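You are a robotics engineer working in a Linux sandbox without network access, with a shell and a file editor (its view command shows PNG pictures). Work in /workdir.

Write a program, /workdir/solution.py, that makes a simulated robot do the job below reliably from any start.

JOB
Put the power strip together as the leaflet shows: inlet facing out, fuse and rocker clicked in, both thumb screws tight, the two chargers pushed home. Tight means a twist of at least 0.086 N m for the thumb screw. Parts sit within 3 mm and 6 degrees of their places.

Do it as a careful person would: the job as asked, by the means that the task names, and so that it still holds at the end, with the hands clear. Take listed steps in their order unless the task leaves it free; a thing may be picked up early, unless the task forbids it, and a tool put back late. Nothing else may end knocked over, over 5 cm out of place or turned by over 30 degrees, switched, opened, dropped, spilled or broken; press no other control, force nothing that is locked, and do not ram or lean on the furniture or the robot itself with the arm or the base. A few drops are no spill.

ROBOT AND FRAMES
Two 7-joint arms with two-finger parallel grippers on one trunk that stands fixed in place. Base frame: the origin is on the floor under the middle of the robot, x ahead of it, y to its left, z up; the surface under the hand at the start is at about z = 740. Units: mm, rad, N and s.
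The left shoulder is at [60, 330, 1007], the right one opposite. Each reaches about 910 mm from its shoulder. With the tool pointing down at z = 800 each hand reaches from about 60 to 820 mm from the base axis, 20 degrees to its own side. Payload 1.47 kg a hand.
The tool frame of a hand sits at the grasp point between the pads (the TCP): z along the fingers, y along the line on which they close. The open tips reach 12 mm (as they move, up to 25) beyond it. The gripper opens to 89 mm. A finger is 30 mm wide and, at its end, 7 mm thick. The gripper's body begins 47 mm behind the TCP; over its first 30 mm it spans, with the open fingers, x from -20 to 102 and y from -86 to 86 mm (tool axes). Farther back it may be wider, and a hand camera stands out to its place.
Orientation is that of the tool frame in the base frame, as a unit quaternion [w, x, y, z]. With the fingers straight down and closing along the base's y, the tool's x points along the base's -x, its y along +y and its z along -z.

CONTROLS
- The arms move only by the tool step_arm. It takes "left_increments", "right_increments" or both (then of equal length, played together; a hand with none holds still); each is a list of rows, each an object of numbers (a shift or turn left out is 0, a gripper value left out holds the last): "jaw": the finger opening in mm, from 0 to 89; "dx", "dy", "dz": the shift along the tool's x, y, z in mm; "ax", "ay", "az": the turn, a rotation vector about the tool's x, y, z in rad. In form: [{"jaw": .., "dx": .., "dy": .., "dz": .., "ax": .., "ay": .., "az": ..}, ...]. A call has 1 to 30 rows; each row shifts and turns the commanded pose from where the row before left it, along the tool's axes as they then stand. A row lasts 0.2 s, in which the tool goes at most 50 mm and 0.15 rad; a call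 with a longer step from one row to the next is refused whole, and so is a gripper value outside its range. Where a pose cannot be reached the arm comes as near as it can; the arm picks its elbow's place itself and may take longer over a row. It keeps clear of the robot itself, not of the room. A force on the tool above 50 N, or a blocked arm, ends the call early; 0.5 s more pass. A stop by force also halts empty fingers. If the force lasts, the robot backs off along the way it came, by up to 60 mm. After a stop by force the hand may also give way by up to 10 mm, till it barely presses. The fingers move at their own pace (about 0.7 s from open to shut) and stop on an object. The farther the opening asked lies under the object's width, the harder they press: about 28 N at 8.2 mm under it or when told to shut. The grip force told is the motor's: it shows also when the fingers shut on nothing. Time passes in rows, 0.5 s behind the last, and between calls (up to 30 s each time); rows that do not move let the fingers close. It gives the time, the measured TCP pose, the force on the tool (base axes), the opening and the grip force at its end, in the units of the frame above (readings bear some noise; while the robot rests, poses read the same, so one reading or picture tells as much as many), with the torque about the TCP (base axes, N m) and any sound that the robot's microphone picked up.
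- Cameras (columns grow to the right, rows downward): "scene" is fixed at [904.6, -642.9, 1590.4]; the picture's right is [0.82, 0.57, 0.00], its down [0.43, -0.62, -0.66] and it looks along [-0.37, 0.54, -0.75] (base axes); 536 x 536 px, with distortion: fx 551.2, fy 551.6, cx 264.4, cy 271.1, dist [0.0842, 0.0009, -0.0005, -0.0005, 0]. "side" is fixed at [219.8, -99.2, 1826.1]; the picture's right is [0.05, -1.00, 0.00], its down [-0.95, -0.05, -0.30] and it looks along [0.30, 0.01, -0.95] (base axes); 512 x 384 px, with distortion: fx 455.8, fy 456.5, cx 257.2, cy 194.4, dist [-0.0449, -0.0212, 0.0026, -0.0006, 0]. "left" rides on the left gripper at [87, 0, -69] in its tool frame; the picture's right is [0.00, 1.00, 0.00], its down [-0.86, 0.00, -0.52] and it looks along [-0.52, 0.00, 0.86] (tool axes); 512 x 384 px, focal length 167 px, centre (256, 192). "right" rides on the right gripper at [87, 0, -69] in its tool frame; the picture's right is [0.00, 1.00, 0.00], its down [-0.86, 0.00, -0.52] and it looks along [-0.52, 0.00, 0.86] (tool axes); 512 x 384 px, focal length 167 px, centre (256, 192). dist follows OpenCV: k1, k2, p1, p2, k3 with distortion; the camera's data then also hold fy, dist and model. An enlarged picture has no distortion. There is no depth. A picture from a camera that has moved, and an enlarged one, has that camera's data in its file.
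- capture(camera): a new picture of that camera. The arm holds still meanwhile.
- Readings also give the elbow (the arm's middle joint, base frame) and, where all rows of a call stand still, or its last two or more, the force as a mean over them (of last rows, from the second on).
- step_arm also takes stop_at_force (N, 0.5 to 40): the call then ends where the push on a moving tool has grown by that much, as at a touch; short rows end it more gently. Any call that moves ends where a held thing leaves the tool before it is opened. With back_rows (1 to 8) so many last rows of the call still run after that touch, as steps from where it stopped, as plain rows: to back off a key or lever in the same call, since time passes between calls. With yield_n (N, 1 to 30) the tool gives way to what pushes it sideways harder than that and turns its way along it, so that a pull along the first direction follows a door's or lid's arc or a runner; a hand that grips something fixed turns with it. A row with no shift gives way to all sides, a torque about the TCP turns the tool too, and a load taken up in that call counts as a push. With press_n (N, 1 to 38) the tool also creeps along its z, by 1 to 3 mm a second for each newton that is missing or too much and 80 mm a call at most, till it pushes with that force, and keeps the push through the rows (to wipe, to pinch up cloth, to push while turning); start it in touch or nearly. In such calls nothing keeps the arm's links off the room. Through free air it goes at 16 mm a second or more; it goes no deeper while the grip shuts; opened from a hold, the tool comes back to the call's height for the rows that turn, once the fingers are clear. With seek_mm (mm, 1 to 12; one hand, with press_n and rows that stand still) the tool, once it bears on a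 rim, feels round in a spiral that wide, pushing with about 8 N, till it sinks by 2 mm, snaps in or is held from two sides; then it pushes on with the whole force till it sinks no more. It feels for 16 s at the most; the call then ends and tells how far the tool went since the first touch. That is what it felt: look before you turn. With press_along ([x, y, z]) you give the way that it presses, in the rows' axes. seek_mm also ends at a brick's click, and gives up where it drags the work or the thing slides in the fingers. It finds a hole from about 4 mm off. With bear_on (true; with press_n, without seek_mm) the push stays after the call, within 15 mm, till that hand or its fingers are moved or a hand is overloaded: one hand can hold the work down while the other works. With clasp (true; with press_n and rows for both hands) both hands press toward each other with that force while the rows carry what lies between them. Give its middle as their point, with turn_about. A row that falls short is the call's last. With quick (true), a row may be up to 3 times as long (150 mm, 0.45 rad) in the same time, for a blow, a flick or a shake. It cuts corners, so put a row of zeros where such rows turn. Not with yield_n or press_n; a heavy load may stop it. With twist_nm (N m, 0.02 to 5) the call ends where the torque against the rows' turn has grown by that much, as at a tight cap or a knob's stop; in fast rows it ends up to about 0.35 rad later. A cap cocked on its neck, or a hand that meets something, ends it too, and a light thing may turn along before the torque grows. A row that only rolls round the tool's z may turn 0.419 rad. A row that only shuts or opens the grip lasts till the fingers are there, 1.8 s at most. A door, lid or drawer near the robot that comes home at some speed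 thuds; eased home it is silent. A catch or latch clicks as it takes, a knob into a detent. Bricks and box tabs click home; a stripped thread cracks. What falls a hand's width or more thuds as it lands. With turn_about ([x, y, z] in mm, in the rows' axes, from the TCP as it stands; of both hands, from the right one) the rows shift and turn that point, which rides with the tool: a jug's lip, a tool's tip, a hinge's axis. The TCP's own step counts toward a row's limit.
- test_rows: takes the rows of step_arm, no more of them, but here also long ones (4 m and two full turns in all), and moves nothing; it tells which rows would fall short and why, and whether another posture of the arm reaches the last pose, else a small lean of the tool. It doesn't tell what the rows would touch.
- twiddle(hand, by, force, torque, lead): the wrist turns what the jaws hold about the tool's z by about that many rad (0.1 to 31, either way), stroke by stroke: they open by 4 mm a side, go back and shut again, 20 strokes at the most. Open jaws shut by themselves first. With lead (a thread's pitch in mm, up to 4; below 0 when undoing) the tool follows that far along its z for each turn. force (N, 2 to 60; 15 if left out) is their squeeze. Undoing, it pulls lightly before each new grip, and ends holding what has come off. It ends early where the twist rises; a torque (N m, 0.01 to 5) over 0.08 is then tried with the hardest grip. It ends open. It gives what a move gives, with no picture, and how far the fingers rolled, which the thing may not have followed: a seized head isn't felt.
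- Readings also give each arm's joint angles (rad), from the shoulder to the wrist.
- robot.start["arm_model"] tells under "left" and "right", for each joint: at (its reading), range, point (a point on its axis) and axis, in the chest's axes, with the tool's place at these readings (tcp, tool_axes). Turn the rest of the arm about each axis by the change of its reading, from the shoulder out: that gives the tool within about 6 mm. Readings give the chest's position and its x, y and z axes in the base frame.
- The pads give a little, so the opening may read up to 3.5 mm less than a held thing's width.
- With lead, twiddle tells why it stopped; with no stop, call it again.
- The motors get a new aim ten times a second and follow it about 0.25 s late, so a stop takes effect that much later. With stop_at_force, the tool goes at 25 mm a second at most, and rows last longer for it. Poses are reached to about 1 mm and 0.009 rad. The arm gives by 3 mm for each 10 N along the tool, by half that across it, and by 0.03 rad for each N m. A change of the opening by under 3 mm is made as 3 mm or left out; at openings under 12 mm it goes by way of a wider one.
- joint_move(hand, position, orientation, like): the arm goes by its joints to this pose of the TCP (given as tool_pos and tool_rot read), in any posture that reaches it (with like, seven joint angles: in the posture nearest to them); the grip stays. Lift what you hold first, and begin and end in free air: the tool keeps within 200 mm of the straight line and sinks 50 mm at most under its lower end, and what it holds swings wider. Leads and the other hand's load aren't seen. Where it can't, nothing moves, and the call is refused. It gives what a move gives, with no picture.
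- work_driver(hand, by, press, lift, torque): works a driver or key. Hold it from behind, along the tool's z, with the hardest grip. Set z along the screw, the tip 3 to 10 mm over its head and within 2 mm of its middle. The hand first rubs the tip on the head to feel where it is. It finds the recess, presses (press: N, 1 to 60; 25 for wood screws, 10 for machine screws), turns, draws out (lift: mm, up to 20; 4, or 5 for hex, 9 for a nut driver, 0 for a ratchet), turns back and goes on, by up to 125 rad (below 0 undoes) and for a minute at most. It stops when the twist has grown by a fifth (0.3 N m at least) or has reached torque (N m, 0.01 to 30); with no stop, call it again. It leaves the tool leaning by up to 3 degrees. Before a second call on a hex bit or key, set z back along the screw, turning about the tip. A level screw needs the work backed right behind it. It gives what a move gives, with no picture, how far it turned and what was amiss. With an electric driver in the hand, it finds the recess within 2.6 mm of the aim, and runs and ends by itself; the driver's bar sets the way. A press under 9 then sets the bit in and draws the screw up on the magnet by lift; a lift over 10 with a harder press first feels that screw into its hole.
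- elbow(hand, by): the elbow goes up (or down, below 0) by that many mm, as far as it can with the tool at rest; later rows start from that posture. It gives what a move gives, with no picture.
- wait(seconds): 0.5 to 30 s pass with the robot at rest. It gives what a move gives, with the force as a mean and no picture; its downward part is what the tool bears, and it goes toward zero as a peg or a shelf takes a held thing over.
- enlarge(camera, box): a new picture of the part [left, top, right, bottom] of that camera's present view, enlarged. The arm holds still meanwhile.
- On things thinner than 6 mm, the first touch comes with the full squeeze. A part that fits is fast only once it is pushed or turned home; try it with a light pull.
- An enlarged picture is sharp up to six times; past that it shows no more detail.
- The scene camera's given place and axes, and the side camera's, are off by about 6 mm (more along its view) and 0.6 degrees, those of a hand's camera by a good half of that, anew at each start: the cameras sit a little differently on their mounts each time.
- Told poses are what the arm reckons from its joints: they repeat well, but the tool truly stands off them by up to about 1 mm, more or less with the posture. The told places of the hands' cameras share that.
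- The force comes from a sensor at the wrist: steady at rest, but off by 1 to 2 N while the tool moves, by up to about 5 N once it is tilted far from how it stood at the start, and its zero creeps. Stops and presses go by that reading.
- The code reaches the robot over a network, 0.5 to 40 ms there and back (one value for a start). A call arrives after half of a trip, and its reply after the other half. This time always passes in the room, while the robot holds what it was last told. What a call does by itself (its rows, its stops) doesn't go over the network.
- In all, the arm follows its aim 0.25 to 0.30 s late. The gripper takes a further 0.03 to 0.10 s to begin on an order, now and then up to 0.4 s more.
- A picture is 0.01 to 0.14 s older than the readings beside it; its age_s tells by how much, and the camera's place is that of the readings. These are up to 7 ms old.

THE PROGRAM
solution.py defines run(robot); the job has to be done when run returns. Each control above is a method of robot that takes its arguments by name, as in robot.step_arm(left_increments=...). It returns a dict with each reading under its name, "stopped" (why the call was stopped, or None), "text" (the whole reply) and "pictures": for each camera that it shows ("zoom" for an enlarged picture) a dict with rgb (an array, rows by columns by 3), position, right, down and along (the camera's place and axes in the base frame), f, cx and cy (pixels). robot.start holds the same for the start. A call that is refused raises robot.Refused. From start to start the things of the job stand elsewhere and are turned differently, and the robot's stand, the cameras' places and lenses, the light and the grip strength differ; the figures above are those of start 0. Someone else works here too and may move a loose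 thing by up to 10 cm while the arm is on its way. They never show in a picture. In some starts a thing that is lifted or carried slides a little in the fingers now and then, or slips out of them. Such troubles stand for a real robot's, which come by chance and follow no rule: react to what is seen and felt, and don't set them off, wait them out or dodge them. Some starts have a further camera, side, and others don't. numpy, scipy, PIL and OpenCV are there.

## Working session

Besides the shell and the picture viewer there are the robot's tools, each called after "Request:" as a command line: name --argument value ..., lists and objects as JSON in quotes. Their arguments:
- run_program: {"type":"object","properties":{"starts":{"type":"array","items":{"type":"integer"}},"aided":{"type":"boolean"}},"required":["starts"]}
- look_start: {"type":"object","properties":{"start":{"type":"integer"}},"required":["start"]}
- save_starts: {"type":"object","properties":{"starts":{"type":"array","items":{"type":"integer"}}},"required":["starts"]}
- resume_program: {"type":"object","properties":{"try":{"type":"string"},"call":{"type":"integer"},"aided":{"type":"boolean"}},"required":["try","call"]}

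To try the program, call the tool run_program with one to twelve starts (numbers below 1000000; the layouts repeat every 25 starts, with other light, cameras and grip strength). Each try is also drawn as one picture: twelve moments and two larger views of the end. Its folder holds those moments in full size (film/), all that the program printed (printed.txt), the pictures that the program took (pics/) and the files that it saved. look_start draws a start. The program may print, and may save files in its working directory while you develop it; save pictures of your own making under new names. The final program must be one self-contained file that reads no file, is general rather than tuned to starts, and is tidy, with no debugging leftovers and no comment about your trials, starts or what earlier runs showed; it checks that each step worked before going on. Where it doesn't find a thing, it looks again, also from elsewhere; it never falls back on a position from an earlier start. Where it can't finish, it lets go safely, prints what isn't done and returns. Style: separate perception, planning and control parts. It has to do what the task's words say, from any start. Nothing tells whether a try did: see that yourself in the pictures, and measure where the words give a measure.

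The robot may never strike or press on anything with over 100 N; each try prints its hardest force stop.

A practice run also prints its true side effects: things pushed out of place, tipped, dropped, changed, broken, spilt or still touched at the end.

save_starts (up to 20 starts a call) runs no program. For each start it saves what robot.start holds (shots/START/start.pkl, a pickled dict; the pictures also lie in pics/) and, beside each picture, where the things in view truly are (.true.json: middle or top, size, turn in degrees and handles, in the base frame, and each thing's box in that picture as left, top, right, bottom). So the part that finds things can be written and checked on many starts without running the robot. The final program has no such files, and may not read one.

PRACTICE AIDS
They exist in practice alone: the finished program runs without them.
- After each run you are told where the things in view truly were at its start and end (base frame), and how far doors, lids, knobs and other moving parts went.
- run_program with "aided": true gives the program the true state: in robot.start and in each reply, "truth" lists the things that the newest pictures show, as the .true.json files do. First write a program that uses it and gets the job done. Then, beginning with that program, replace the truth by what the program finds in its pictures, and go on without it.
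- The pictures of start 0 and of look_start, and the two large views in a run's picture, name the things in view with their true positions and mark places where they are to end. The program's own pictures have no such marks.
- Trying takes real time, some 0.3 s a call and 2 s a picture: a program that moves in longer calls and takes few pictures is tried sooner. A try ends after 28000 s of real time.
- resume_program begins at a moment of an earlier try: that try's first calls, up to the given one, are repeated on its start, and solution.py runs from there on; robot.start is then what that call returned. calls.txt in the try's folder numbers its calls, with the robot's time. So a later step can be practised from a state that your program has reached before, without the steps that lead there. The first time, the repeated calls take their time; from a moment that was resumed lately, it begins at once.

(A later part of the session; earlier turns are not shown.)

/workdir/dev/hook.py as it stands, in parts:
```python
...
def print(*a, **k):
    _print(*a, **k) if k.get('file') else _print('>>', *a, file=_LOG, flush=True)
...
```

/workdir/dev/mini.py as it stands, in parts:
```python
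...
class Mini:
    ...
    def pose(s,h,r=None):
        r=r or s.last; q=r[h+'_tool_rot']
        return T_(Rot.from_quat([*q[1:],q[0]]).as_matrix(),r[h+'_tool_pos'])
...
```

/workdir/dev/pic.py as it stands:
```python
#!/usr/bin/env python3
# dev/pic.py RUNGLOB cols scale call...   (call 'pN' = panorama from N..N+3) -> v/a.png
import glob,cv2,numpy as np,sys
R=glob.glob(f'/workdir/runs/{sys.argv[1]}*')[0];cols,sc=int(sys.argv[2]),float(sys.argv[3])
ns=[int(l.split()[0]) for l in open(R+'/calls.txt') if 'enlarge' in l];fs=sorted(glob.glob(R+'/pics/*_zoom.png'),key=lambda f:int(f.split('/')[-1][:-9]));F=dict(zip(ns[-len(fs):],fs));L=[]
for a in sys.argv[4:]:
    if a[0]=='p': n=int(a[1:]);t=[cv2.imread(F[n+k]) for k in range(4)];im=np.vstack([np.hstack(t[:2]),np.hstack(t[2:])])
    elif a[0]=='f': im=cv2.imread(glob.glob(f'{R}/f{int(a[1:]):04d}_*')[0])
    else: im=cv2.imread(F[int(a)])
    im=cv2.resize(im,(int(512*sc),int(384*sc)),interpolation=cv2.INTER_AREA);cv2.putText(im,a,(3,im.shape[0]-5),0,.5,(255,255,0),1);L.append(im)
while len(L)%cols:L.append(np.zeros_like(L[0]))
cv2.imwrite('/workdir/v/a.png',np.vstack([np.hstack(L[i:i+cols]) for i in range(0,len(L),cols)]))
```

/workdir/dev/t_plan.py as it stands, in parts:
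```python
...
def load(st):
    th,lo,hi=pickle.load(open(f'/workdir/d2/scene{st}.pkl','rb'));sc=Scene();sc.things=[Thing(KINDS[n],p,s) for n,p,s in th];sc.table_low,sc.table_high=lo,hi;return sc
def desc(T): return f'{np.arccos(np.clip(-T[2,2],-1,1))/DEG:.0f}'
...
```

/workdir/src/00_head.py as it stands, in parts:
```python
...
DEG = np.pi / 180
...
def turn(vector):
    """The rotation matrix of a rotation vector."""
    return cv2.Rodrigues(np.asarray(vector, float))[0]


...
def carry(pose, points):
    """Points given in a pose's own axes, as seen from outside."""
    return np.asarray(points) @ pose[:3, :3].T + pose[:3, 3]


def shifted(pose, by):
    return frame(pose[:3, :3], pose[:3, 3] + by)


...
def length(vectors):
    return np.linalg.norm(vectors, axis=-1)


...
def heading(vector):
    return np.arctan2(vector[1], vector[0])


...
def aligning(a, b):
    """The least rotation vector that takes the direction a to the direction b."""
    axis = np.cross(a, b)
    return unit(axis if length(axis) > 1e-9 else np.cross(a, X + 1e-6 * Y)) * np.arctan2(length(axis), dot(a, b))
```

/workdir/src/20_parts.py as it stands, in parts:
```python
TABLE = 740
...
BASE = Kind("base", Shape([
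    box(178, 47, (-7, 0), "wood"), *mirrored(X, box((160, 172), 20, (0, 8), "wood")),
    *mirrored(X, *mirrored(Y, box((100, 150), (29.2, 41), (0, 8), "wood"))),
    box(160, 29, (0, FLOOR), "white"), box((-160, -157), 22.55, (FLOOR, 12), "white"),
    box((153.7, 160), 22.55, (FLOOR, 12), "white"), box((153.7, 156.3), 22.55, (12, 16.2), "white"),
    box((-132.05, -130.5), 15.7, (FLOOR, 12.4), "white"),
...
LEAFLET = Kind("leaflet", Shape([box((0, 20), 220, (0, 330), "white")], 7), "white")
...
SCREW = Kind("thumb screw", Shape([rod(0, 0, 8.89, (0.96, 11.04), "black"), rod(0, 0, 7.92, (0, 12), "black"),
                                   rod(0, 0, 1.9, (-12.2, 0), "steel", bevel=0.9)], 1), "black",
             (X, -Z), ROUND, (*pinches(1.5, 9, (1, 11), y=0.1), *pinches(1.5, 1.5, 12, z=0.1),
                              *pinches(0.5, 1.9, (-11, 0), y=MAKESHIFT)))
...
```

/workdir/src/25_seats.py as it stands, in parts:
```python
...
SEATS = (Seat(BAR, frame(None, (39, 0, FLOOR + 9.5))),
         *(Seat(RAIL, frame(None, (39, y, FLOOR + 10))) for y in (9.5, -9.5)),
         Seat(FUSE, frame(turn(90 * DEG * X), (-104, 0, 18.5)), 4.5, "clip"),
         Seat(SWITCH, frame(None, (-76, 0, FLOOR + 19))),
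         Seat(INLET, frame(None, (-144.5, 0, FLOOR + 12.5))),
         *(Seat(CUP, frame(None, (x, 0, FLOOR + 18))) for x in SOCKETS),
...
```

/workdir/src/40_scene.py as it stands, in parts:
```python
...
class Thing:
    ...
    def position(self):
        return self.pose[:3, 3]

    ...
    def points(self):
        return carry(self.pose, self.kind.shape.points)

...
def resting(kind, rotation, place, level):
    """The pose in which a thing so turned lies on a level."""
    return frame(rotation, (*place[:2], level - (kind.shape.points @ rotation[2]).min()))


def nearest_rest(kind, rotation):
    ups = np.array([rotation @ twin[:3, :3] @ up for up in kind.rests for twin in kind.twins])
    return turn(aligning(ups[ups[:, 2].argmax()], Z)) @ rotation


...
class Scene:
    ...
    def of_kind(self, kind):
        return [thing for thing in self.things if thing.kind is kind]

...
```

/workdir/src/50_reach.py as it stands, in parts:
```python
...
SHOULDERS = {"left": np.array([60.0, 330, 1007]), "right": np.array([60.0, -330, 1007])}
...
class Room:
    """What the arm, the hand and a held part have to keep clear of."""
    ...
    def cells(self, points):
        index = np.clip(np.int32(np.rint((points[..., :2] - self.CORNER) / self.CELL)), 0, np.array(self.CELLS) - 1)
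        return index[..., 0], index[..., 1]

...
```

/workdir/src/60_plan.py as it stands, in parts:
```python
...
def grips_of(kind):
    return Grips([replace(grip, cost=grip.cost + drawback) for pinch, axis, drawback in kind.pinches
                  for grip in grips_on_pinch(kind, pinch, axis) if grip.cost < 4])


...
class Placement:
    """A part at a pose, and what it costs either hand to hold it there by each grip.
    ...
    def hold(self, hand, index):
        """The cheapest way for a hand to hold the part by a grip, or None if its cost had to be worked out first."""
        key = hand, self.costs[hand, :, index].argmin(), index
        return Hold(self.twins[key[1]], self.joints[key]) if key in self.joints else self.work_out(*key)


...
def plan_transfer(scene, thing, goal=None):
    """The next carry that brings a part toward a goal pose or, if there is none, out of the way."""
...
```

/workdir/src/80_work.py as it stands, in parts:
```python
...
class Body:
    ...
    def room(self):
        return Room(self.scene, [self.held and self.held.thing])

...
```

```bash
cd /workdir && dev/pic.py '056*8105' 2 1.0 p581 591 593 595; cat > dev/t_far.py <<'E'
import sys;_a=sys.argv[1:];__name__='x';exec(open('/workdir/dev/t_plan.py').read())
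sc=load(9005);base=sc.of_kind(BASE)[0]
for seat in SEATS:
    t=[t for t in sc.of_kind(seat.kind) if t.loose][0]
    if seat.kind is SCREW and sum(o.loose for o in sc.of_kind(SCREW))==1: break
    t.pose=base.pose@seat.pose;t.seat=seat
goal=shifted(base.pose@seat.pose,seat.standoff*Z);L=sc.of_kind(LEAFLET)[0];L0=L.pose
for dy in (0,10,-300):
  L.pose=shifted(L0,dy*L0[:3,1]);vars(L).pop('points',None)
  out=[]
  for yaw in range(0,360,30):
    t.pose=resting(SCREW,turn(yaw*DEG*Z)@turn(aligning(X,Z)),(860,3),TABLE)
    p=plan_transfer(sc,t,goal);out.append(f'{heading(t.pose[:3,2])/DEG:.0f}:'+(f'{p.hand[0]}{desc(p.source.part@p.grip.tool)},{p.cost:.0f}' if p else '-'))
  print(dy,*out,flush=True)
E
OMP_NUM_THREADS=1 timeout 560 python3 dev/t_far.py
```

```text
0 180:r60,7 -150:r61,11 -120:l60,13 -90:- -60:l61,13 -30:l61,14 -0:l61,17 30:r47,13 60:l60,13 90:- 120:l60,8 150:l60,7
10 180:- -150:- -120:l60,14 -90:- -60:l60,19 -30:l60,19 -0:l61,20 30:- 60:l60,14 90:- 120:l60,8 150:l60,8
-300 180:r60,6 -150:r60,7 -120:r61,8 -90:l60,11 -60:r45,11 -30:l45,11 -0:l60,11 30:r45,11 60:l45,11 90:l60,11 120:l60,8 150:l60,7
```

View /workdir/v/a.png

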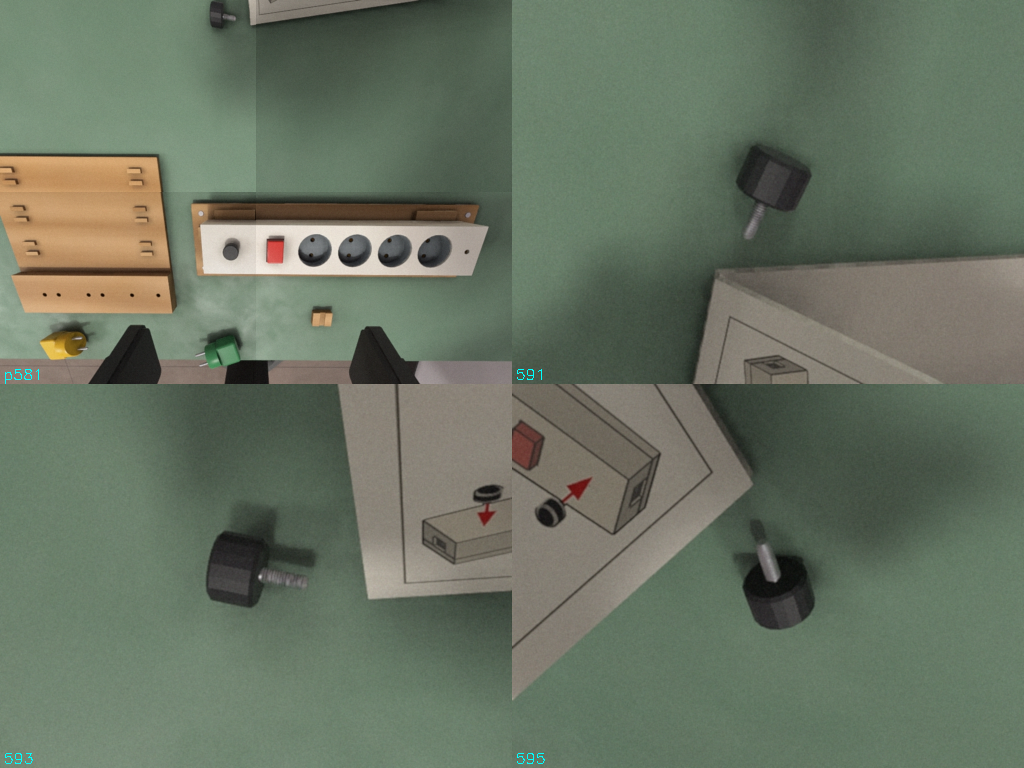

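```bash
cd /workdir && sed -n 1,60p src/40_scene.py; grep -n "^def box" -A8 src/10_shape.py; cat > dev/t_moved.py <<'E'
import sys;_a=sys.argv[1:];__name__='x';exec(open('/workdir/dev/t_plan.py').read())
def holdable(sc,t,grips=None):
    P=Placement(Room(sc,[t]),t.kind,t.pose,grips or grips_of(t.kind))
    while P.lowest.min()<np.inf:
        h,i=np.unravel_index(P.lowest.argmin(),P.lowest.shape)
        if P.hold(h,i) or any(v is not None for v in P.joints.values()): return True
    return False
BAD=[]
for st in map(int,_a):
    rng=np.random.default_rng(st);sc=load(st);base=sc.of_kind(BASE)[0];n=0;out=[]
    for seat in SEATS:
        c=[t for t in sc.of_kind(seat.kind) if t.loose]
        if not c: continue
        t=c[0];P0=t.pose;room=Room(sc,[t]);pts=t.kind.shape.points[::7];k=0
        for _ in range(200):
            a=rng.uniform(0,6.3);t.pose=resting(t.kind,turn(rng.uniform(-.6,.6)*Z)@nearest_rest(t.kind,P0[:3,:3]),P0[:3,3]+rng.uniform(40,100)*np.array([np.cos(a),np.sin(a),0]),TABLE)
            if room.elbow_room[room.cells(carry(t.pose,pts))].min()<10: continue
            n+=1;k+=1
            if not holdable(sc,t):
                out.append(f'{t.kind.name[:5]}@{t.position[0]:.0f},{t.position[1]:.0f},r{min(length((t.position-s)[:2]) for s in SHOULDERS.values()):.0f}');BAD.append((st,SEATS.index(seat),sc.things.index(t),t.pose))
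            if k==12: break
        t.pose=base.pose@seat.pose;t.seat=seat
    print(st,n,len(out),*out,flush=True);pickle.dump(BAD,open(f'/tmp/bad{_a[0]}.pkl','wb'))
E
export OMP_NUM_THREADS=1; ls d2/scene90*.pkl | sed 's/.*scene//;s/.pkl//' | timeout 560 xargs -P2 -n12 python3 dev/t_moved.py
```

```text
FIXTURES = (BASE, RACK, CRADLE, LEAFLET)
COUNTS = {BASE: 1, RACK: 1, COVER: 1, CUP: 4, GREEN_CHARGER: 1, YELLOW_CHARGER: 1, SWITCH: 1, RAIL: 2, BAR: 1, INLET: 1,
          ROCKER: 1, CRADLE: 1, SCREW: 2, FUSE: 1}
DULL = ("white", "grey", "black")
POSSIBLE, LIKELY, GOOD, CERTAIN = 0.18, 0.36, 0.52, 0.68
LYING_FLAT = covariance_of((5, 5, 0.4), (0.1, 0.1, 6))
LEANING = covariance_of((4, 4, 0.4), 3)
LYING_ANYHOW = covariance_of(4, 5)


@dataclass(eq=False)
class Thing:
    kind: Kind
    pose: np.ndarray
    score: float = 1.0
    seat: Seat = None
    attempts: int = 0           # how often it was pressed or turned without coming home
    disturbed: bool = False     # whether it may have come to lie anyhow, which one picture can't measure
    studied: bool = False       # whether it has been measured from several sides

    @property
    def seated(self):
        return self.seat is not None

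    @property
    def position(self):
        return self.pose[:3, 3]

    @property
    def points(self):
        return carry(self.pose, self.kind.shape.points)

    @property
    def loose(self):
        return not self.seated and self.kind not in FIXTURES

    @property
    def sure(self):
        return self.seated or self.score > (GOOD if self.studied else CERTAIN)

    def encloses(self, points):
        return within(carry(inverse(self.pose), points), self.kind.shape.low - 1, self.kind.shape.high + 1).all(-1)

    def distance_to(self, point):
        return self.kind.shape.gap_to(carry(inverse(self.pose), point)[None], 999)


@dataclass
class Held:
    """A thing between the fingers, and its pose in the tool's axes."""
    thing: Thing
    pose: np.ndarray


def resting(kind, rotation, place, level):
    """The pose in which a thing so turned lies on a level."""
    return frame(rotation, (*place[:2], level - (kind.shape.points @ rotation[2]).min()))


def nearest_rest(kind, rotation):
16:def box(x, y, z, colour, **more):
17-    """Each extent is a range, or a half size about zero."""
18-    ranges = np.array([sorted(e) if np.ndim(e) else (-e, e) for e in (x, y, z)], float)
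19-    return Solid(ranges[:, 0], ranges[:, 1], colour, **more)
20-
21-
22-def rod(x, y, radius, z, colour, **more):
23-    return box(around(x, radius), around(y, radius), z, colour, round=True, **more)
24-
9013 157 0
9000 170 1 fuse@489,5,r538
9014 178 0
9001 175 1 green@912,145,r872
9015 147 0
9002 173 0
9016 161 0
9003 168 0
9017 167 0
9004 169 6 earth@959,107,r926 earth@972,174,r925 earth@963,112,r929 earth@934,102,r903 earth@953,117,r918 earth@936,164,r891
9018 168 0
9005 178 0
9019 192 0
9007 180 0
9020 171 0
9008 178 0
9021 169 1 green@909,221,r856
9009 180 0
9022 184 0
9010 168 0
9023 182 0
9011 177 0
9024 165 0
9012 180 0
```

```bash
cd /workdir && cmp solution.py old/solution_056.py && echo same && wc -l solution.py && grep -nE "open\(|pickle|truth|imwrite|np\.save|TODO|debug|start [0-9]" solution.py | head; ls runs | tail -15
```

```text
same
2385 solution.py
055_start6918
055_start7021
055_start7122
056_start8003
056_start8105
056_start8206
056_start8308
056_start8409
056_start8510
056_start8612
056_start8713
056_start8817
056_start8919
056_start9120
056_start9224
```

```bash
cd /workdir && cat src/60_plan.py
```

```text
LEAST_PLAY = 5
STOP_COST = 1.5
PAD_HALF_WIDTH, PAD_INSET = 15, 1.5


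@dataclass
class Grip:
    """The tool's pose in a part's axes, the part's width between the pads, and how poor the hold is."""
    tool: np.ndarray
    width: float
    cost: float

    def opening(self, play=LEAST_PLAY):
        return max(self.width + play, 12)


def grips_on_pinch(kind, pinch, axis):
    """Grips on two opposite faces: from all round, shallow and deep, and with the pads' middles or their sides."""
    middle, half = (pinch.low + pinch.high) / 2, (pinch.high - pinch.low) / 2
    across, width = np.eye(3)[axis], 2 * half[axis]
    face = np.array(list(itertools.product(*([0] if i == axis else spread(-half[i], half[i], 1) for i in range(3)))))
    hand = hand_shape(round(width) + 2, round(width) + LEAST_PLAY)
    approaches = [*turns(across, np.arange(24) * 15 * DEG) @ np.roll(across, 1),
                  *(-up for up in kind.rests if up @ across == 0 and np.abs(up).max() < 1)]
    for ahead, flip in itertools.product(approaches, (1,) if kind.symmetry == ROUND and axis < 2 else (1, -1)):
        axes = np.array([np.cross(flip * across, ahead), flip * across, ahead]).T
        sideways, _, deep = (face @ axes).T
        for reach, slide in itertools.product((3, 5, 7, 9, 12, 15, 18, 22, 26), (0, 6, -6, 11, -11, 14, -14)):
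            tip = deep.min() + reach
            inset = np.minimum(PAD_HALF_WIDTH - np.abs(sideways - slide), tip - PAD_INSET - deep)
            touched = face[inset > 0]
            tool = frame(axes, middle + axes @ (slide, 0, tip - fingertip(width)))
            if len(touched) > 3 and hand.gap_to(carry(inverse(tool @ FINGER_AXES), kind.shape.points), 1) > 0.3:
                lever = length(np.cross(touched.mean(0) + middle, across))
                cost = (2.5 + 0.1 * lever) / length(touched.std(0)) + 2 / inset.max() + 0.025 * abs(slide)
                yield Grip(tool, width, cost)


class Grips:
    """Grips, with their tool poses, their costs and the corners of their hands as arrays."""

    def __init__(self, grips):
        self.each = grips
        self.tools, self.costs = np.array([grip.tool for grip in grips]), np.float32([grip.cost for grip in grips])
        self.outlines = np.array([carry(grip.tool, hand_outline(grip.width, grip.opening())) for grip in grips])


@lru_cache(maxsize=None)
def grips_of(kind):
    return Grips([replace(grip, cost=grip.cost + drawback) for pinch, axis, drawback in kind.pinches
                  for grip in grips_on_pinch(kind, pinch, axis) if grip.cost < 4])


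@dataclass
class Hold:
    """A part's pose and the posture of the arm that holds it there."""
    part: np.ndarray
    joints: np.ndarray


@dataclass
class Transfer:
    """One carry of a part: which hand takes it how, where from and where to, and the cost of its whole route."""
    hand: str
    grip: Grip
    source: Hold
    target: Hold
    cost: float
    final: bool


class Placement:
    """A part at a pose, and what it costs either hand to hold it there by each grip.

    The costs begin as estimates and are worked out in full only for the grips that come into question."""
    ALLOWANCE = 0.4

    def __init__(self, room, kind, pose, grips, in_seat=False):
        self.room, self.grips, self.joints = room, grips, {}
        twins = pose @ kind.twins
        self.twins = twins[(np.abs(twins[:, 2, :3] @ grips.tools[:, :3, 1].T) < kind.most_cant).any(1)]
        tools = self.twins[:, None] @ grips.tools
        lean, cant = np.arccos(np.clip(-tools[..., 2, 2], -1, 1)), np.abs(tools[..., 2, 1])
        height = (grips.outlines @ self.twins[:, 2, :3].T).min(1).T + pose[2, 3] - TABLE
        fit = (height > 0.1) & (lean < 92 * DEG) & (cant < kind.most_cant) & (in_seat * grips.costs < MAKESHIFT)
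        costs = np.where(fit, grips.costs / 2, np.inf) + room.misgivings(tools)
        costs += (kind.lean_cost if in_seat else 0.6) * lean ** 2 + 3 * cant + 0.6 / np.clip(height, 1, 4)
        flanges = tools[..., :3, 3] - WRIST_TO_TCP[2] * tools[..., :3, 2]
        self.costs = self.ALLOWANCE + np.float32([
            costs + np.interp(length(flanges - SHOULDERS[hand]), (660, 725), (0, 0.3), right=np.inf) for hand in HANDS])
        self.lowest = self.costs.min(1, initial=np.inf)

    def work_out(self, hand, twin, index):
        grip = self.grips.each[index]
        tool = self.twins[twin] @ grip.tool
        gap, joints, cost = self.room.gap(tool, grip.width, grip.opening()), None, np.inf
        if gap > 0.2:
            joints, cost = self.room.working_posture(HANDS[hand], tool)
        else:
            self.costs[:, twin, index] = np.inf
        self.joints[hand, twin, index] = joints
        self.costs[hand, twin, index] += cost + closeness(gap) - self.ALLOWANCE
        self.lowest[:, index] = self.costs[:, :, index].min(1)

    def hold(self, hand, index):
        """The cheapest way for a hand to hold the part by a grip, or None if its cost had to be worked out first."""
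        key = hand, self.costs[hand, :, index].argmin(), index
        return Hold(self.twins[key[1]], self.joints[key]) if key in self.joints else self.work_out(*key)


def closeness(gap):
    """The cost of passing things so closely."""
    return 2.5 / (gap + 0.3) - 0.39


def cheapest_route(source, stops, targets, limit):
    """The first carry of the cheapest route to one of the targets, by way of any of the stops."""
    nodes = [source, *targets, *stops]
    lowest = np.array([node.lowest.ravel() for node in nodes])
    links = np.array([(row + lowest).min(1) for row in lowest], float)
    while targets:
        costs, before = dijkstra(links + STOP_COST, indices=0, return_predecessors=True)
        route = [1 + costs[1:1 + len(targets)].argmin()]
        if costs[route[0]] - STOP_COST >= limit:
            break
        while route[0]:
            route.insert(0, before[route[0]])
        keys = [(node, *divmod((lowest[a] + lowest[b]).argmin(), len(source.grips.each)))
                for a, b in itertools.pairwise(route) for node in (a, b)]
        changed = next((node for node, hand, index in [keys[-1], *keys] if not nodes[node].hold(hand, index)), None)
        if changed is None:
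            _, hand, index = keys[0]
            return Transfer(HANDS[hand], source.grips.each[index], source.hold(hand, index),
                            nodes[route[1]].hold(hand, index), costs[route[-1]] - STOP_COST, len(route) == 2)
        lowest[changed] = nodes[changed].lowest.ravel()
        links[changed] = links[:, changed] = (lowest[changed] + lowest).min(1)
    return None


def bare_spots(room, outline, drawbacks=None):
    """Places on the table for the middle of an outline, the best first: roomy, off the edge, and close to it."""
    places, middle = room.places[::4, ::4][room.elbow_room[::4, ::4] > 25], outline.mean(0)[:2]
    space = np.minimum(room.elbow_room[room.cells(places[:, None] + outline[:, :2] - middle)].min(1), 55)
    costs = drawbacks(places) if drawbacks else 0.1 * length(places - middle)
    costs = costs + sum(30 * (length(places - tool[:2, 3]) < 50) for tool in room.scene.setbacks)
    costs = costs + 0.4 * np.maximum(room.scene.table_low[0] + EDGE_MARGIN - places[:, 0], 0)
    return places[np.argsort(costs - space + 1e3 * (space < 15))]


def table_stops(room, kind, near, grips):
    """Free places to put a part down, in each way that it can lie: close to a point, and where both hands reach."""
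    def reaches(places):
        return np.array([length(places - SHOULDERS[hand][:2]) for hand in HANDS])

    wishes = (lambda places: 0.1 * np.abs(reaches(places).min(0) - 480) + 0.03 * length(places - near[:2]),
              lambda places: 0.15 * np.maximum(reaches(places).max(0), 560))
    stops = []
    for up, yaw in itertools.product(kind.rests + kind.unsteady, np.arange(12) * 30 * DEG):
        if abs(up[2]) < 1 or yaw < 1.99 * np.pi / kind.symmetry:
            rotation = turn(yaw * Z) @ turn(aligning(up, Z))
            outline = kind.shape.points[some_of(len(kind.shape.points), 80)] @ rotation.T
            for place in {tuple(bare_spots(room, outline, wish)[0] - outline.mean(0)[:2]) for wish in wishes}:
                stops.append(Placement(room, kind, resting(kind, rotation, place, TABLE), grips))
    return stops


def plan_transfer(scene, thing, goal=None):
    """The next carry that brings a part toward a goal pose or, if there is none, out of the way."""
    room, kind, grips = Room(scene, [thing]), thing.kind, grips_of(thing.kind)
    source = Placement(room, kind, thing.pose, grips)
    if goal is None:
        aside = cheapest_route(source, [], table_stops(room, kind, thing.position, grips), 40)
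        return aside and replace(aside, final=False)
    targets = [Placement(room, kind, goal, grips, in_seat=True)]
    direct = cheapest_route(source, [], targets, 9)
    if direct and direct.cost < 5:
        return direct
    stops = table_stops(room, kind, thing.position, grips)
    return cheapest_route(source, stops, targets, direct.cost if direct else 40) or direct


def best_hold(placements, hand, limit):
    """The best hold at one of these placements for a hand that has its part already, and so only one grip."""
    key = HANDS.index(hand), 0
    while (best := min(placements, key=lambda placement: placement.lowest[key])).lowest[key] < limit:
        if hold := best.hold(*key):
            return hold
    return None


def revise_transfer(scene, held, transfer, goal):
    """The carry as it can still be made if the part has come to sit otherwise in the fingers, or None."""
    room, kind, grip = Room(scene, [held.thing]), held.thing.kind, replace(transfer.grip, tool=inverse(held.pose))
    tips = corners_of(box(16, grip.width / 2, around(fingertip(grip.width), 1), ""))
    if length(carry(grip.tool, tips) - carry(transfer.grip.tool, tips)).max() < 2:
        return transfer
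    grips = Grips([replace(grip, cost=0)])
    for pose, limit in [(goal, 9)] if transfer.final else [(goal, 3), (transfer.target.part, 9)]:
        final = pose is goal
        if pose is not None and (hold := best_hold([Placement(room, kind, pose, grips, final)], transfer.hand, limit)):
            return replace(transfer, grip=grip, target=hold, final=final)
    hold = best_hold(table_stops(room, kind, held.thing.position, grips), transfer.hand, 9)
    return hold and replace(transfer, grip=grip, target=hold, final=False)


def plan_fetch(scene, things, goal):
    """The thing to take next and its carry: the handiest of these things, or one in their way, or one to topple."""
    gaps = {other: min(other.distance_to(thing.position) for thing in things)
            for other in scene.things if other.loose and other not in things}
    neighbours = sorted((other for other in gaps if gaps[other] < 65), key=gaps.get)
    upturned = [thing for thing in things if thing.kind.unsteady and thing.pose[2, 2] < -0.5]
    for candidates, aim in [(things, goal), *(([other], None) for other in upturned + neighbours[:2])]:
        plans = [(thing, transfer) for thing in candidates if (transfer := plan_transfer(scene, thing, aim))]
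        if plans:
            return min(plans, key=lambda plan: plan[1].cost)
    return None, None


def plan_touch(room, busy_hand, spot, opening, most_lean, yaws=12):
    """The hand, the tool's pose and the posture for bringing the fingertips down on a spot.

    The fingers close along the spot's y, or one of so many directions spread evenly from there."""
    options, point = [], spot[:3, 3]
    for hand, lean, yaw in itertools.product(HANDS, np.arange(0, most_lean + 0.01, 5 * DEG), np.arange(yaws) / yaws):
        rotation = turn((2 * np.pi * yaw + heading(spot[:3, 0])) * Z) @ FINGERS_DOWN
        axis = unit(np.cross(Z, SHOULDERS[hand] - point))
        rotation = turn(lean * max([*rotation.T, *-rotation.T], key=axis.dot)) @ rotation
        tips = hand_outline(opening, opening) @ rotation.T
        tool = frame(rotation, point - tips[tips[:, 2] < tips[:, 2].min() + 0.5].mean(0))
        joints, cost = room.working_posture(hand, tool, 52)
        cost += 4 * lean + 20 * abs(rotation[2, 0]) + 0.3 * (hand != busy_hand) + room.misgivings(tool)
        if cost < np.inf:
            options.append((cost + closeness(room.gap(tool, opening, opening)), hand, tool, joints))
    return min(options, key=lambda option: option[0])[1:] if options else None
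```

```bash
cd /workdir && cat dev/t_far.py && cat src/50_reach.py
```

```text
import sys;_a=sys.argv[1:];__name__='x';exec(open('/workdir/dev/t_plan.py').read())
sc=load(9005);base=sc.of_kind(BASE)[0]
for seat in SEATS:
    t=[t for t in sc.of_kind(seat.kind) if t.loose][0]
    if seat.kind is SCREW and sum(o.loose for o in sc.of_kind(SCREW))==1: break
    t.pose=base.pose@seat.pose;t.seat=seat
goal=shifted(base.pose@seat.pose,seat.standoff*Z);L=sc.of_kind(LEAFLET)[0];L0=L.pose
for dy in (0,10,-300):
  L.pose=shifted(L0,dy*L0[:3,1]);vars(L).pop('points',None)
  out=[]
  for yaw in range(0,360,30):
    t.pose=resting(SCREW,turn(yaw*DEG*Z)@turn(aligning(X,Z)),(860,3),TABLE)
    p=plan_transfer(sc,t,goal);out.append(f'{heading(t.pose[:3,2])/DEG:.0f}:'+(f'{p.hand[0]}{desc(p.source.part@p.grip.tool)},{p.cost:.0f}' if p else '-'))
  print(dy,*out,flush=True)
# ======================================================================================================================
# Planning
# ======================================================================================================================

SHOULDERS = {"left": np.array([60.0, 330, 1007]), "right": np.array([60.0, -330, 1007])}
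JOINT_SIGNS = {"left": np.array([-1, 1, -1, 1, -1, 1, -1]), "right": np.ones(7)}
JOINTS_LOW = np.array([-3.05, -2.02, -3.05, -0.05, -3.05, -1.66, -3.05])
JOINTS_HIGH = np.array([3.05, 2.06, 3.05, 3.16, 3.05, 3.1, 3.05])
UPPER_ARM, FOREARM, WRIST_TO_TCP = np.array([[52.5, 0, 293], [-77.5, 0, 342.5], [-76, 0, 246.8]])
STRAIGHT_ELBOW = 0.3998
FINGERS_DOWN = turn(np.pi * X)
PARKED = {hand: frame(turn(side * 20 * DEG * Z) @ FINGERS_DOWN, (290, side * 470, 1020))
          for hand, side in zip(HANDS, (1, -1))}
DETOURS = (0, 40), (60, 30), (0, 90), (140, 70), (60, 160), (240, 130), (160, 260)      # aside and up
EDGE_MARGIN = 120                   # parts are best kept so far from the table's near edge
UNDERSIDE = np.vstack([-Z, *(turn(a * Z) @ unit(X - dip * Z) for dip in (0, 1) for a in spread(0, 2 * np.pi, 0.8))])


def turns(axis, angles):
    """The rotation matrices for many angles about one axis."""
    skew, angles = np.cross(np.eye(3), axis), angles[:, None, None]
    return np.eye(3) + np.sin(angles) * skew + (1 - np.cos(angles)) * (skew @ skew)


def arm_at(hand, joints):
    """For each row of joint angles: the tool's pose, and points on the underside of the arm."""
    q = (joints * JOINT_SIGNS[hand]).T
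    upper = turns(Z, q[0]) @ turns(Y, q[1]) @ turns(Z, q[2])
    fore = upper @ turns(Y, q[3])
    last = fore @ turns(Z, q[4]) @ turns(Y, q[5])
    elbow = SHOULDERS[hand] + upper @ UPPER_ARM
    wrist = elbow + fore @ FOREARM
    tools = np.tile(np.eye(4), (len(joints), 1, 1))
    tools[:, :3, :3], tools[:, :3, 3] = last @ turns(Z, q[6] + np.pi), wrist + last @ WRIST_TO_TCP
    balls = ((elbow, 90), (wrist - 170 * fore[..., 2], 65), (wrist, 80), (tools[:, :3, 3] - 240 * last[..., 2], 50))
    return tools, np.hstack([centre[:, None] + radius * UNDERSIDE for centre, radius in balls])


def sweep(start, end):
    """Joint angles in small steps from one posture to another."""
    return np.linspace(start, end, 3 + int(30 * np.abs(end - start).max()))


def postures(hand, tool):
    """Joint angles that give the tool this pose, one set for each roll of the wrist, and how awkward each is."""
    roll, branch = np.tile(np.linspace(-2.85, 2.85, 229), 2), np.repeat([1, -1], 229)
    last = tool[:3, :3] @ turns(Z, -roll - np.pi)
    reach = tool[:3, 3] - last @ WRIST_TO_TCP - SHOULDERS[hand]
    upper_length, fore_length, out = length(UPPER_ARM), length(FOREARM), unit(reach)
    stretch = (dot(reach, reach) - upper_length ** 2 - fore_length ** 2) / (2 * upper_length * fore_length)
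    bend = np.arccos(np.clip(stretch, -1, 1)) + STRAIGHT_ELBOW
    slant = np.arctan2(*(UPPER_ARM + turns(Y, bend) @ FOREARM).T[::2])
    across = last[..., 1] - dot(last[..., 1], out)[:, None] * out
    cosine = -dot(last[..., 1], out) / np.tan(bend - slant) / length(across)
    sine = branch * np.sqrt(np.maximum(1 - cosine ** 2, 0))
    inward = unit(cosine[:, None] * across + sine[:, None] * np.cross(out, across))
    upper = np.stack([inward, np.cross(out, inward), out], -1) @ turns(Y, -slant)
    wrist = (upper @ turns(Y, bend)).swapaxes(1, 2) @ last
    side = np.where(upper[:, 2, 0] < 0, 1, -1)
    joints = JOINT_SIGNS[hand] * np.c_[
        np.arctan2(side * upper[:, 1, 2], side * upper[:, 0, 2]), side * np.arccos(np.clip(upper[:, 2, 2], -1, 1)),
        np.arctan2(side * upper[:, 2, 1], -side * upper[:, 2, 0]), bend, np.arctan2(-wrist[:, 0, 1], wrist[:, 1, 1]),
        np.arctan2(-wrist[:, 2, 0], wrist[:, 2, 2]), roll]
    level = unit(np.cross(Z, out))
    swivel = np.arctan2(dot(inward, level), -dot(inward, np.cross(out, level)))
    awkward = (0.5 * swivel ** 2 + 0.08 * joints[:, 4] ** 2 + 0.02 * roll ** 2 + 4 * np.maximum(stretch - 0.85, 0)
               + 1.5 * np.maximum(0.4 - np.abs(joints[:, 5]), 0) ** 2 + (joints[:, 5] < 0.15))
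    possible = (within(stretch, -0.75, 0.985) & (np.abs(cosine) < 1) & (np.abs(swivel) < 1.3)
                & within(joints, JOINTS_LOW + 0.15, JOINTS_HIGH - 0.15).all(1))
    return joints[possible], awkward[possible]


def clear_of_other_arm(hand, points):
    """Whether the points (second last axis) keep away from the parked arm, as seen from above."""
    other = HANDS[1 - HANDS.index(hand)]
    along_arm = np.linspace(SHOULDERS[other], PARKED[other][:3, 3], 3)
    return length((points[..., None, :] - along_arm)[..., :2]).min((-1, -2)) > 205


def canted(tool):
    """Whether the hand lies on its side, with one finger under what it holds."""
    return abs(tool[2, 1]) > MOST_CANT


def drawn_back(tool):
    return shifted(tool, -42 * tool[:3, 2] * (X + Y))


def poised(tool, height):
    """Where the tool has to come down from, for its pads to pass along the faces that they are to hold."""
    along_pads = Z - tool[2, 1] * tool[:3, 1]
    return shifted(tool, height * (Z + along_pads * (X + Y) / max(along_pads[2], 0.5)))


class Room:
    """What the arm, the hand and a held part have to keep clear of."""
    CELL, CELLS, CORNER = 5, (300, 480), np.array([-200, -1200])

    def __init__(self, scene, without=()):
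        self.scene, self._near = scene, {}
        self.points = np.vstack([np.empty((0, 3)), *(thing.points for thing in scene.things if thing not in without)])
        self.places = self.CORNER + self.CELL * np.stack(np.indices(self.CELLS), -1)
        tops = np.full(self.CELLS, TABLE, np.float32)
        np.maximum.at(tops, self.cells(self.points), self.points[:, 2])
        bare = (tops == TABLE) & within(self.places, scene.table_low, scene.table_high).all(2)
        self.elbow_room = self.CELL * cv2.distanceTransform(np.uint8(bare), cv2.DIST_L2, 5)
        tops[~within(self.places[..., 1], min(scene.table_low[1], -600), max(scene.table_high[1], 600))] = 2000
        self.heights = cv2.dilate(tops, cv2.getStructuringElement(cv2.MORPH_ELLIPSE, (7, 7)))

    def cells(self, points):
        index = np.clip(np.int32(np.rint((points[..., :2] - self.CORNER) / self.CELL)), 0, np.array(self.CELLS) - 1)
        return index[..., 0], index[..., 1]

    def headroom(self, points):
        """The least height of the points (second last axis) over what is under or close beside them."""
        return (points[..., 2] - self.heights[self.cells(points)]).min(-1)

    def gap(self, tool, shut, opened, most=6):
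        """The distance, if under most, between the hand and the nearest thing. The fingertips are tried first."""
        hand, to_hand = hand_shape(round(shut), round(opened)), inverse(tool @ FINGER_AXES)
        tips = tuple(carry(tool, 20 * Z).round(-1))
        if tips not in self._near:
            self._near[tips] = self.points[length(self.points - tips) < 35][::3]
        return hand.gap_to(carry(to_hand, self._near[tips]), 1) and hand.gap_to(carry(to_hand, self.points), most)

    def misgivings(self, tools):
        """A cost for poses of the tool like those at which something has gone wrong."""
        return sum(2.5 * np.exp(-(((tools - failed) * (2.2, 2.2, 2.2, 0.03)) ** 2).sum((-1, -2)))
                   for failed in self.scene.setbacks)

    def posture(self, hand, tool, like=None):
        """The best joint angles for a pose, or the nearest to given ones, and their cost; none and inf if none do."""
        joints, costs = postures(hand, tool)
        costs = costs if like is None else 0.2 * costs + length(joints - like) ** 2
        for index in np.split(costs.argsort(), [1]) if len(joints) else ():
            undersides = arm_at(hand, joints[index])[1]
            clear = index[(self.headroom(undersides) > 15) & clear_of_other_arm(hand, undersides)]
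            if len(clear):
                return joints[clear[0]], costs[clear[0]]
        return None, np.inf

    def working_posture(self, hand, tool, height=70):
        """The same for a pose that the tool has to come down to, from a height over it, and get away from again."""
        joints, cost = self.posture(hand, tool)
        free = cost < np.inf and len(postures(hand, shifted(tool, height * Z))[0])
        if free and abs(tool[2, 1]) > 0.15:
            free = len(postures(hand, poised(tool, height))[0])
        if free and canted(tool):
            free = self.gap(drawn_back(tool), 0, 60) and self.posture(hand, drawn_back(tool))[1] < np.inf
        return (joints, cost) if free else (None, np.inf)

    def rise_needed(self, tool, load):
        """How far the tool has to go up before it and its load (points in its axes) can be moved about."""
        return max(25 - self.headroom(carry(tool, load)), 0)

    def passable(self, hand, start, end, load):
        tools, undersides = arm_at(hand, sweep(start, end))
        heights = self.headroom(np.array([carry(tool, load) for tool in tools]))
        return self.headroom(undersides)[1:].min() > 5 and heights.min() > min(12, heights[0] - 3, heights[-1] - 3)

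    def exposure(self, hand, stations):
        """A cost for carrying a part far, high, and so near the table's edge that it could fall off."""
        places = arm_at(hand, np.vstack([sweep(*pair) for pair in itertools.pairwise(stations)]))[0][:, :3, 3]
        inside, height = np.maximum(places[:, 0] - self.scene.table_low[0] - 10, 0), np.abs(places[:, 2] - TABLE)
        return (np.exp(-inside / (0.3 * height + 1)) + height / 1000).sum() + len(stations)

    def ways(self, hand, start, end):
        """Chains of postures between two: direct, then ever higher and drawn toward the robot or onto the table."""
        yield [start, end]
        joints = np.linspace(start, end, 5)
        tools = arm_at(hand, joints)[0]
        line = np.linspace(tools[0, :3, 3], tools[-1, :3, 3], 5)
        for ahead, (most, up) in itertools.product((330, self.scene.table_low[0] + 1.5 * EDGE_MARGIN), DETOURS):
            pull = np.clip(line, (ahead, -300, 0), (ahead, 300, np.inf)) - line
            tools[:, :3, 3] = line + np.clip(pull, -most, most) + up * Z
            vias = [self.posture(hand, tool, like)[0] for tool, like in zip(tools, joints)]
            for picks in ((0,), (4,), (0, 4), (2,), (1, 3), (1, 2, 3)):
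                if all(vias[k] is not None for k in picks):
                    yield [start, *(vias[k] for k in picks), end]

    def way(self, hand, start, end, load, laden):
        """The first free chain of postures or, for a laden hand, the safest; None if there is none."""
        ways = self.ways(hand, start, end)
        for stations in sorted(ways, key=lambda stations: self.exposure(hand, stations)) if laden else ways:
            if all(self.passable(hand, *pair, load) for pair in itertools.pairwise(stations)):
                return stations
        return None


def viewpoint(room, hand, point, distance, yaw, slant):
    """A pose of the tool that has its camera look down on a point at a slant, or as nearly so as the arm reaches."""
    rotation = turn(yaw * Z) @ FINGERS_DOWN @ turn((10 * DEG - slant / 2) * Y)
    eye = point + distance * turn(yaw * Z) @ turn(slant * Y) @ Z
    upright = frame(rotation, eye - rotation @ CAMERA_IN_TOOL[:3, 3])
    for lean in np.arange(0, 50, 7) * DEG:
        tool = swung(upright, lean * unit(np.cross(Z, SHOULDERS[hand] - point)), point)
        if not room.rise_needed(tool, hand_outline(0, WIDEST)) and room.posture(hand, tool)[1] < 1:
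            return tool
    return None
```

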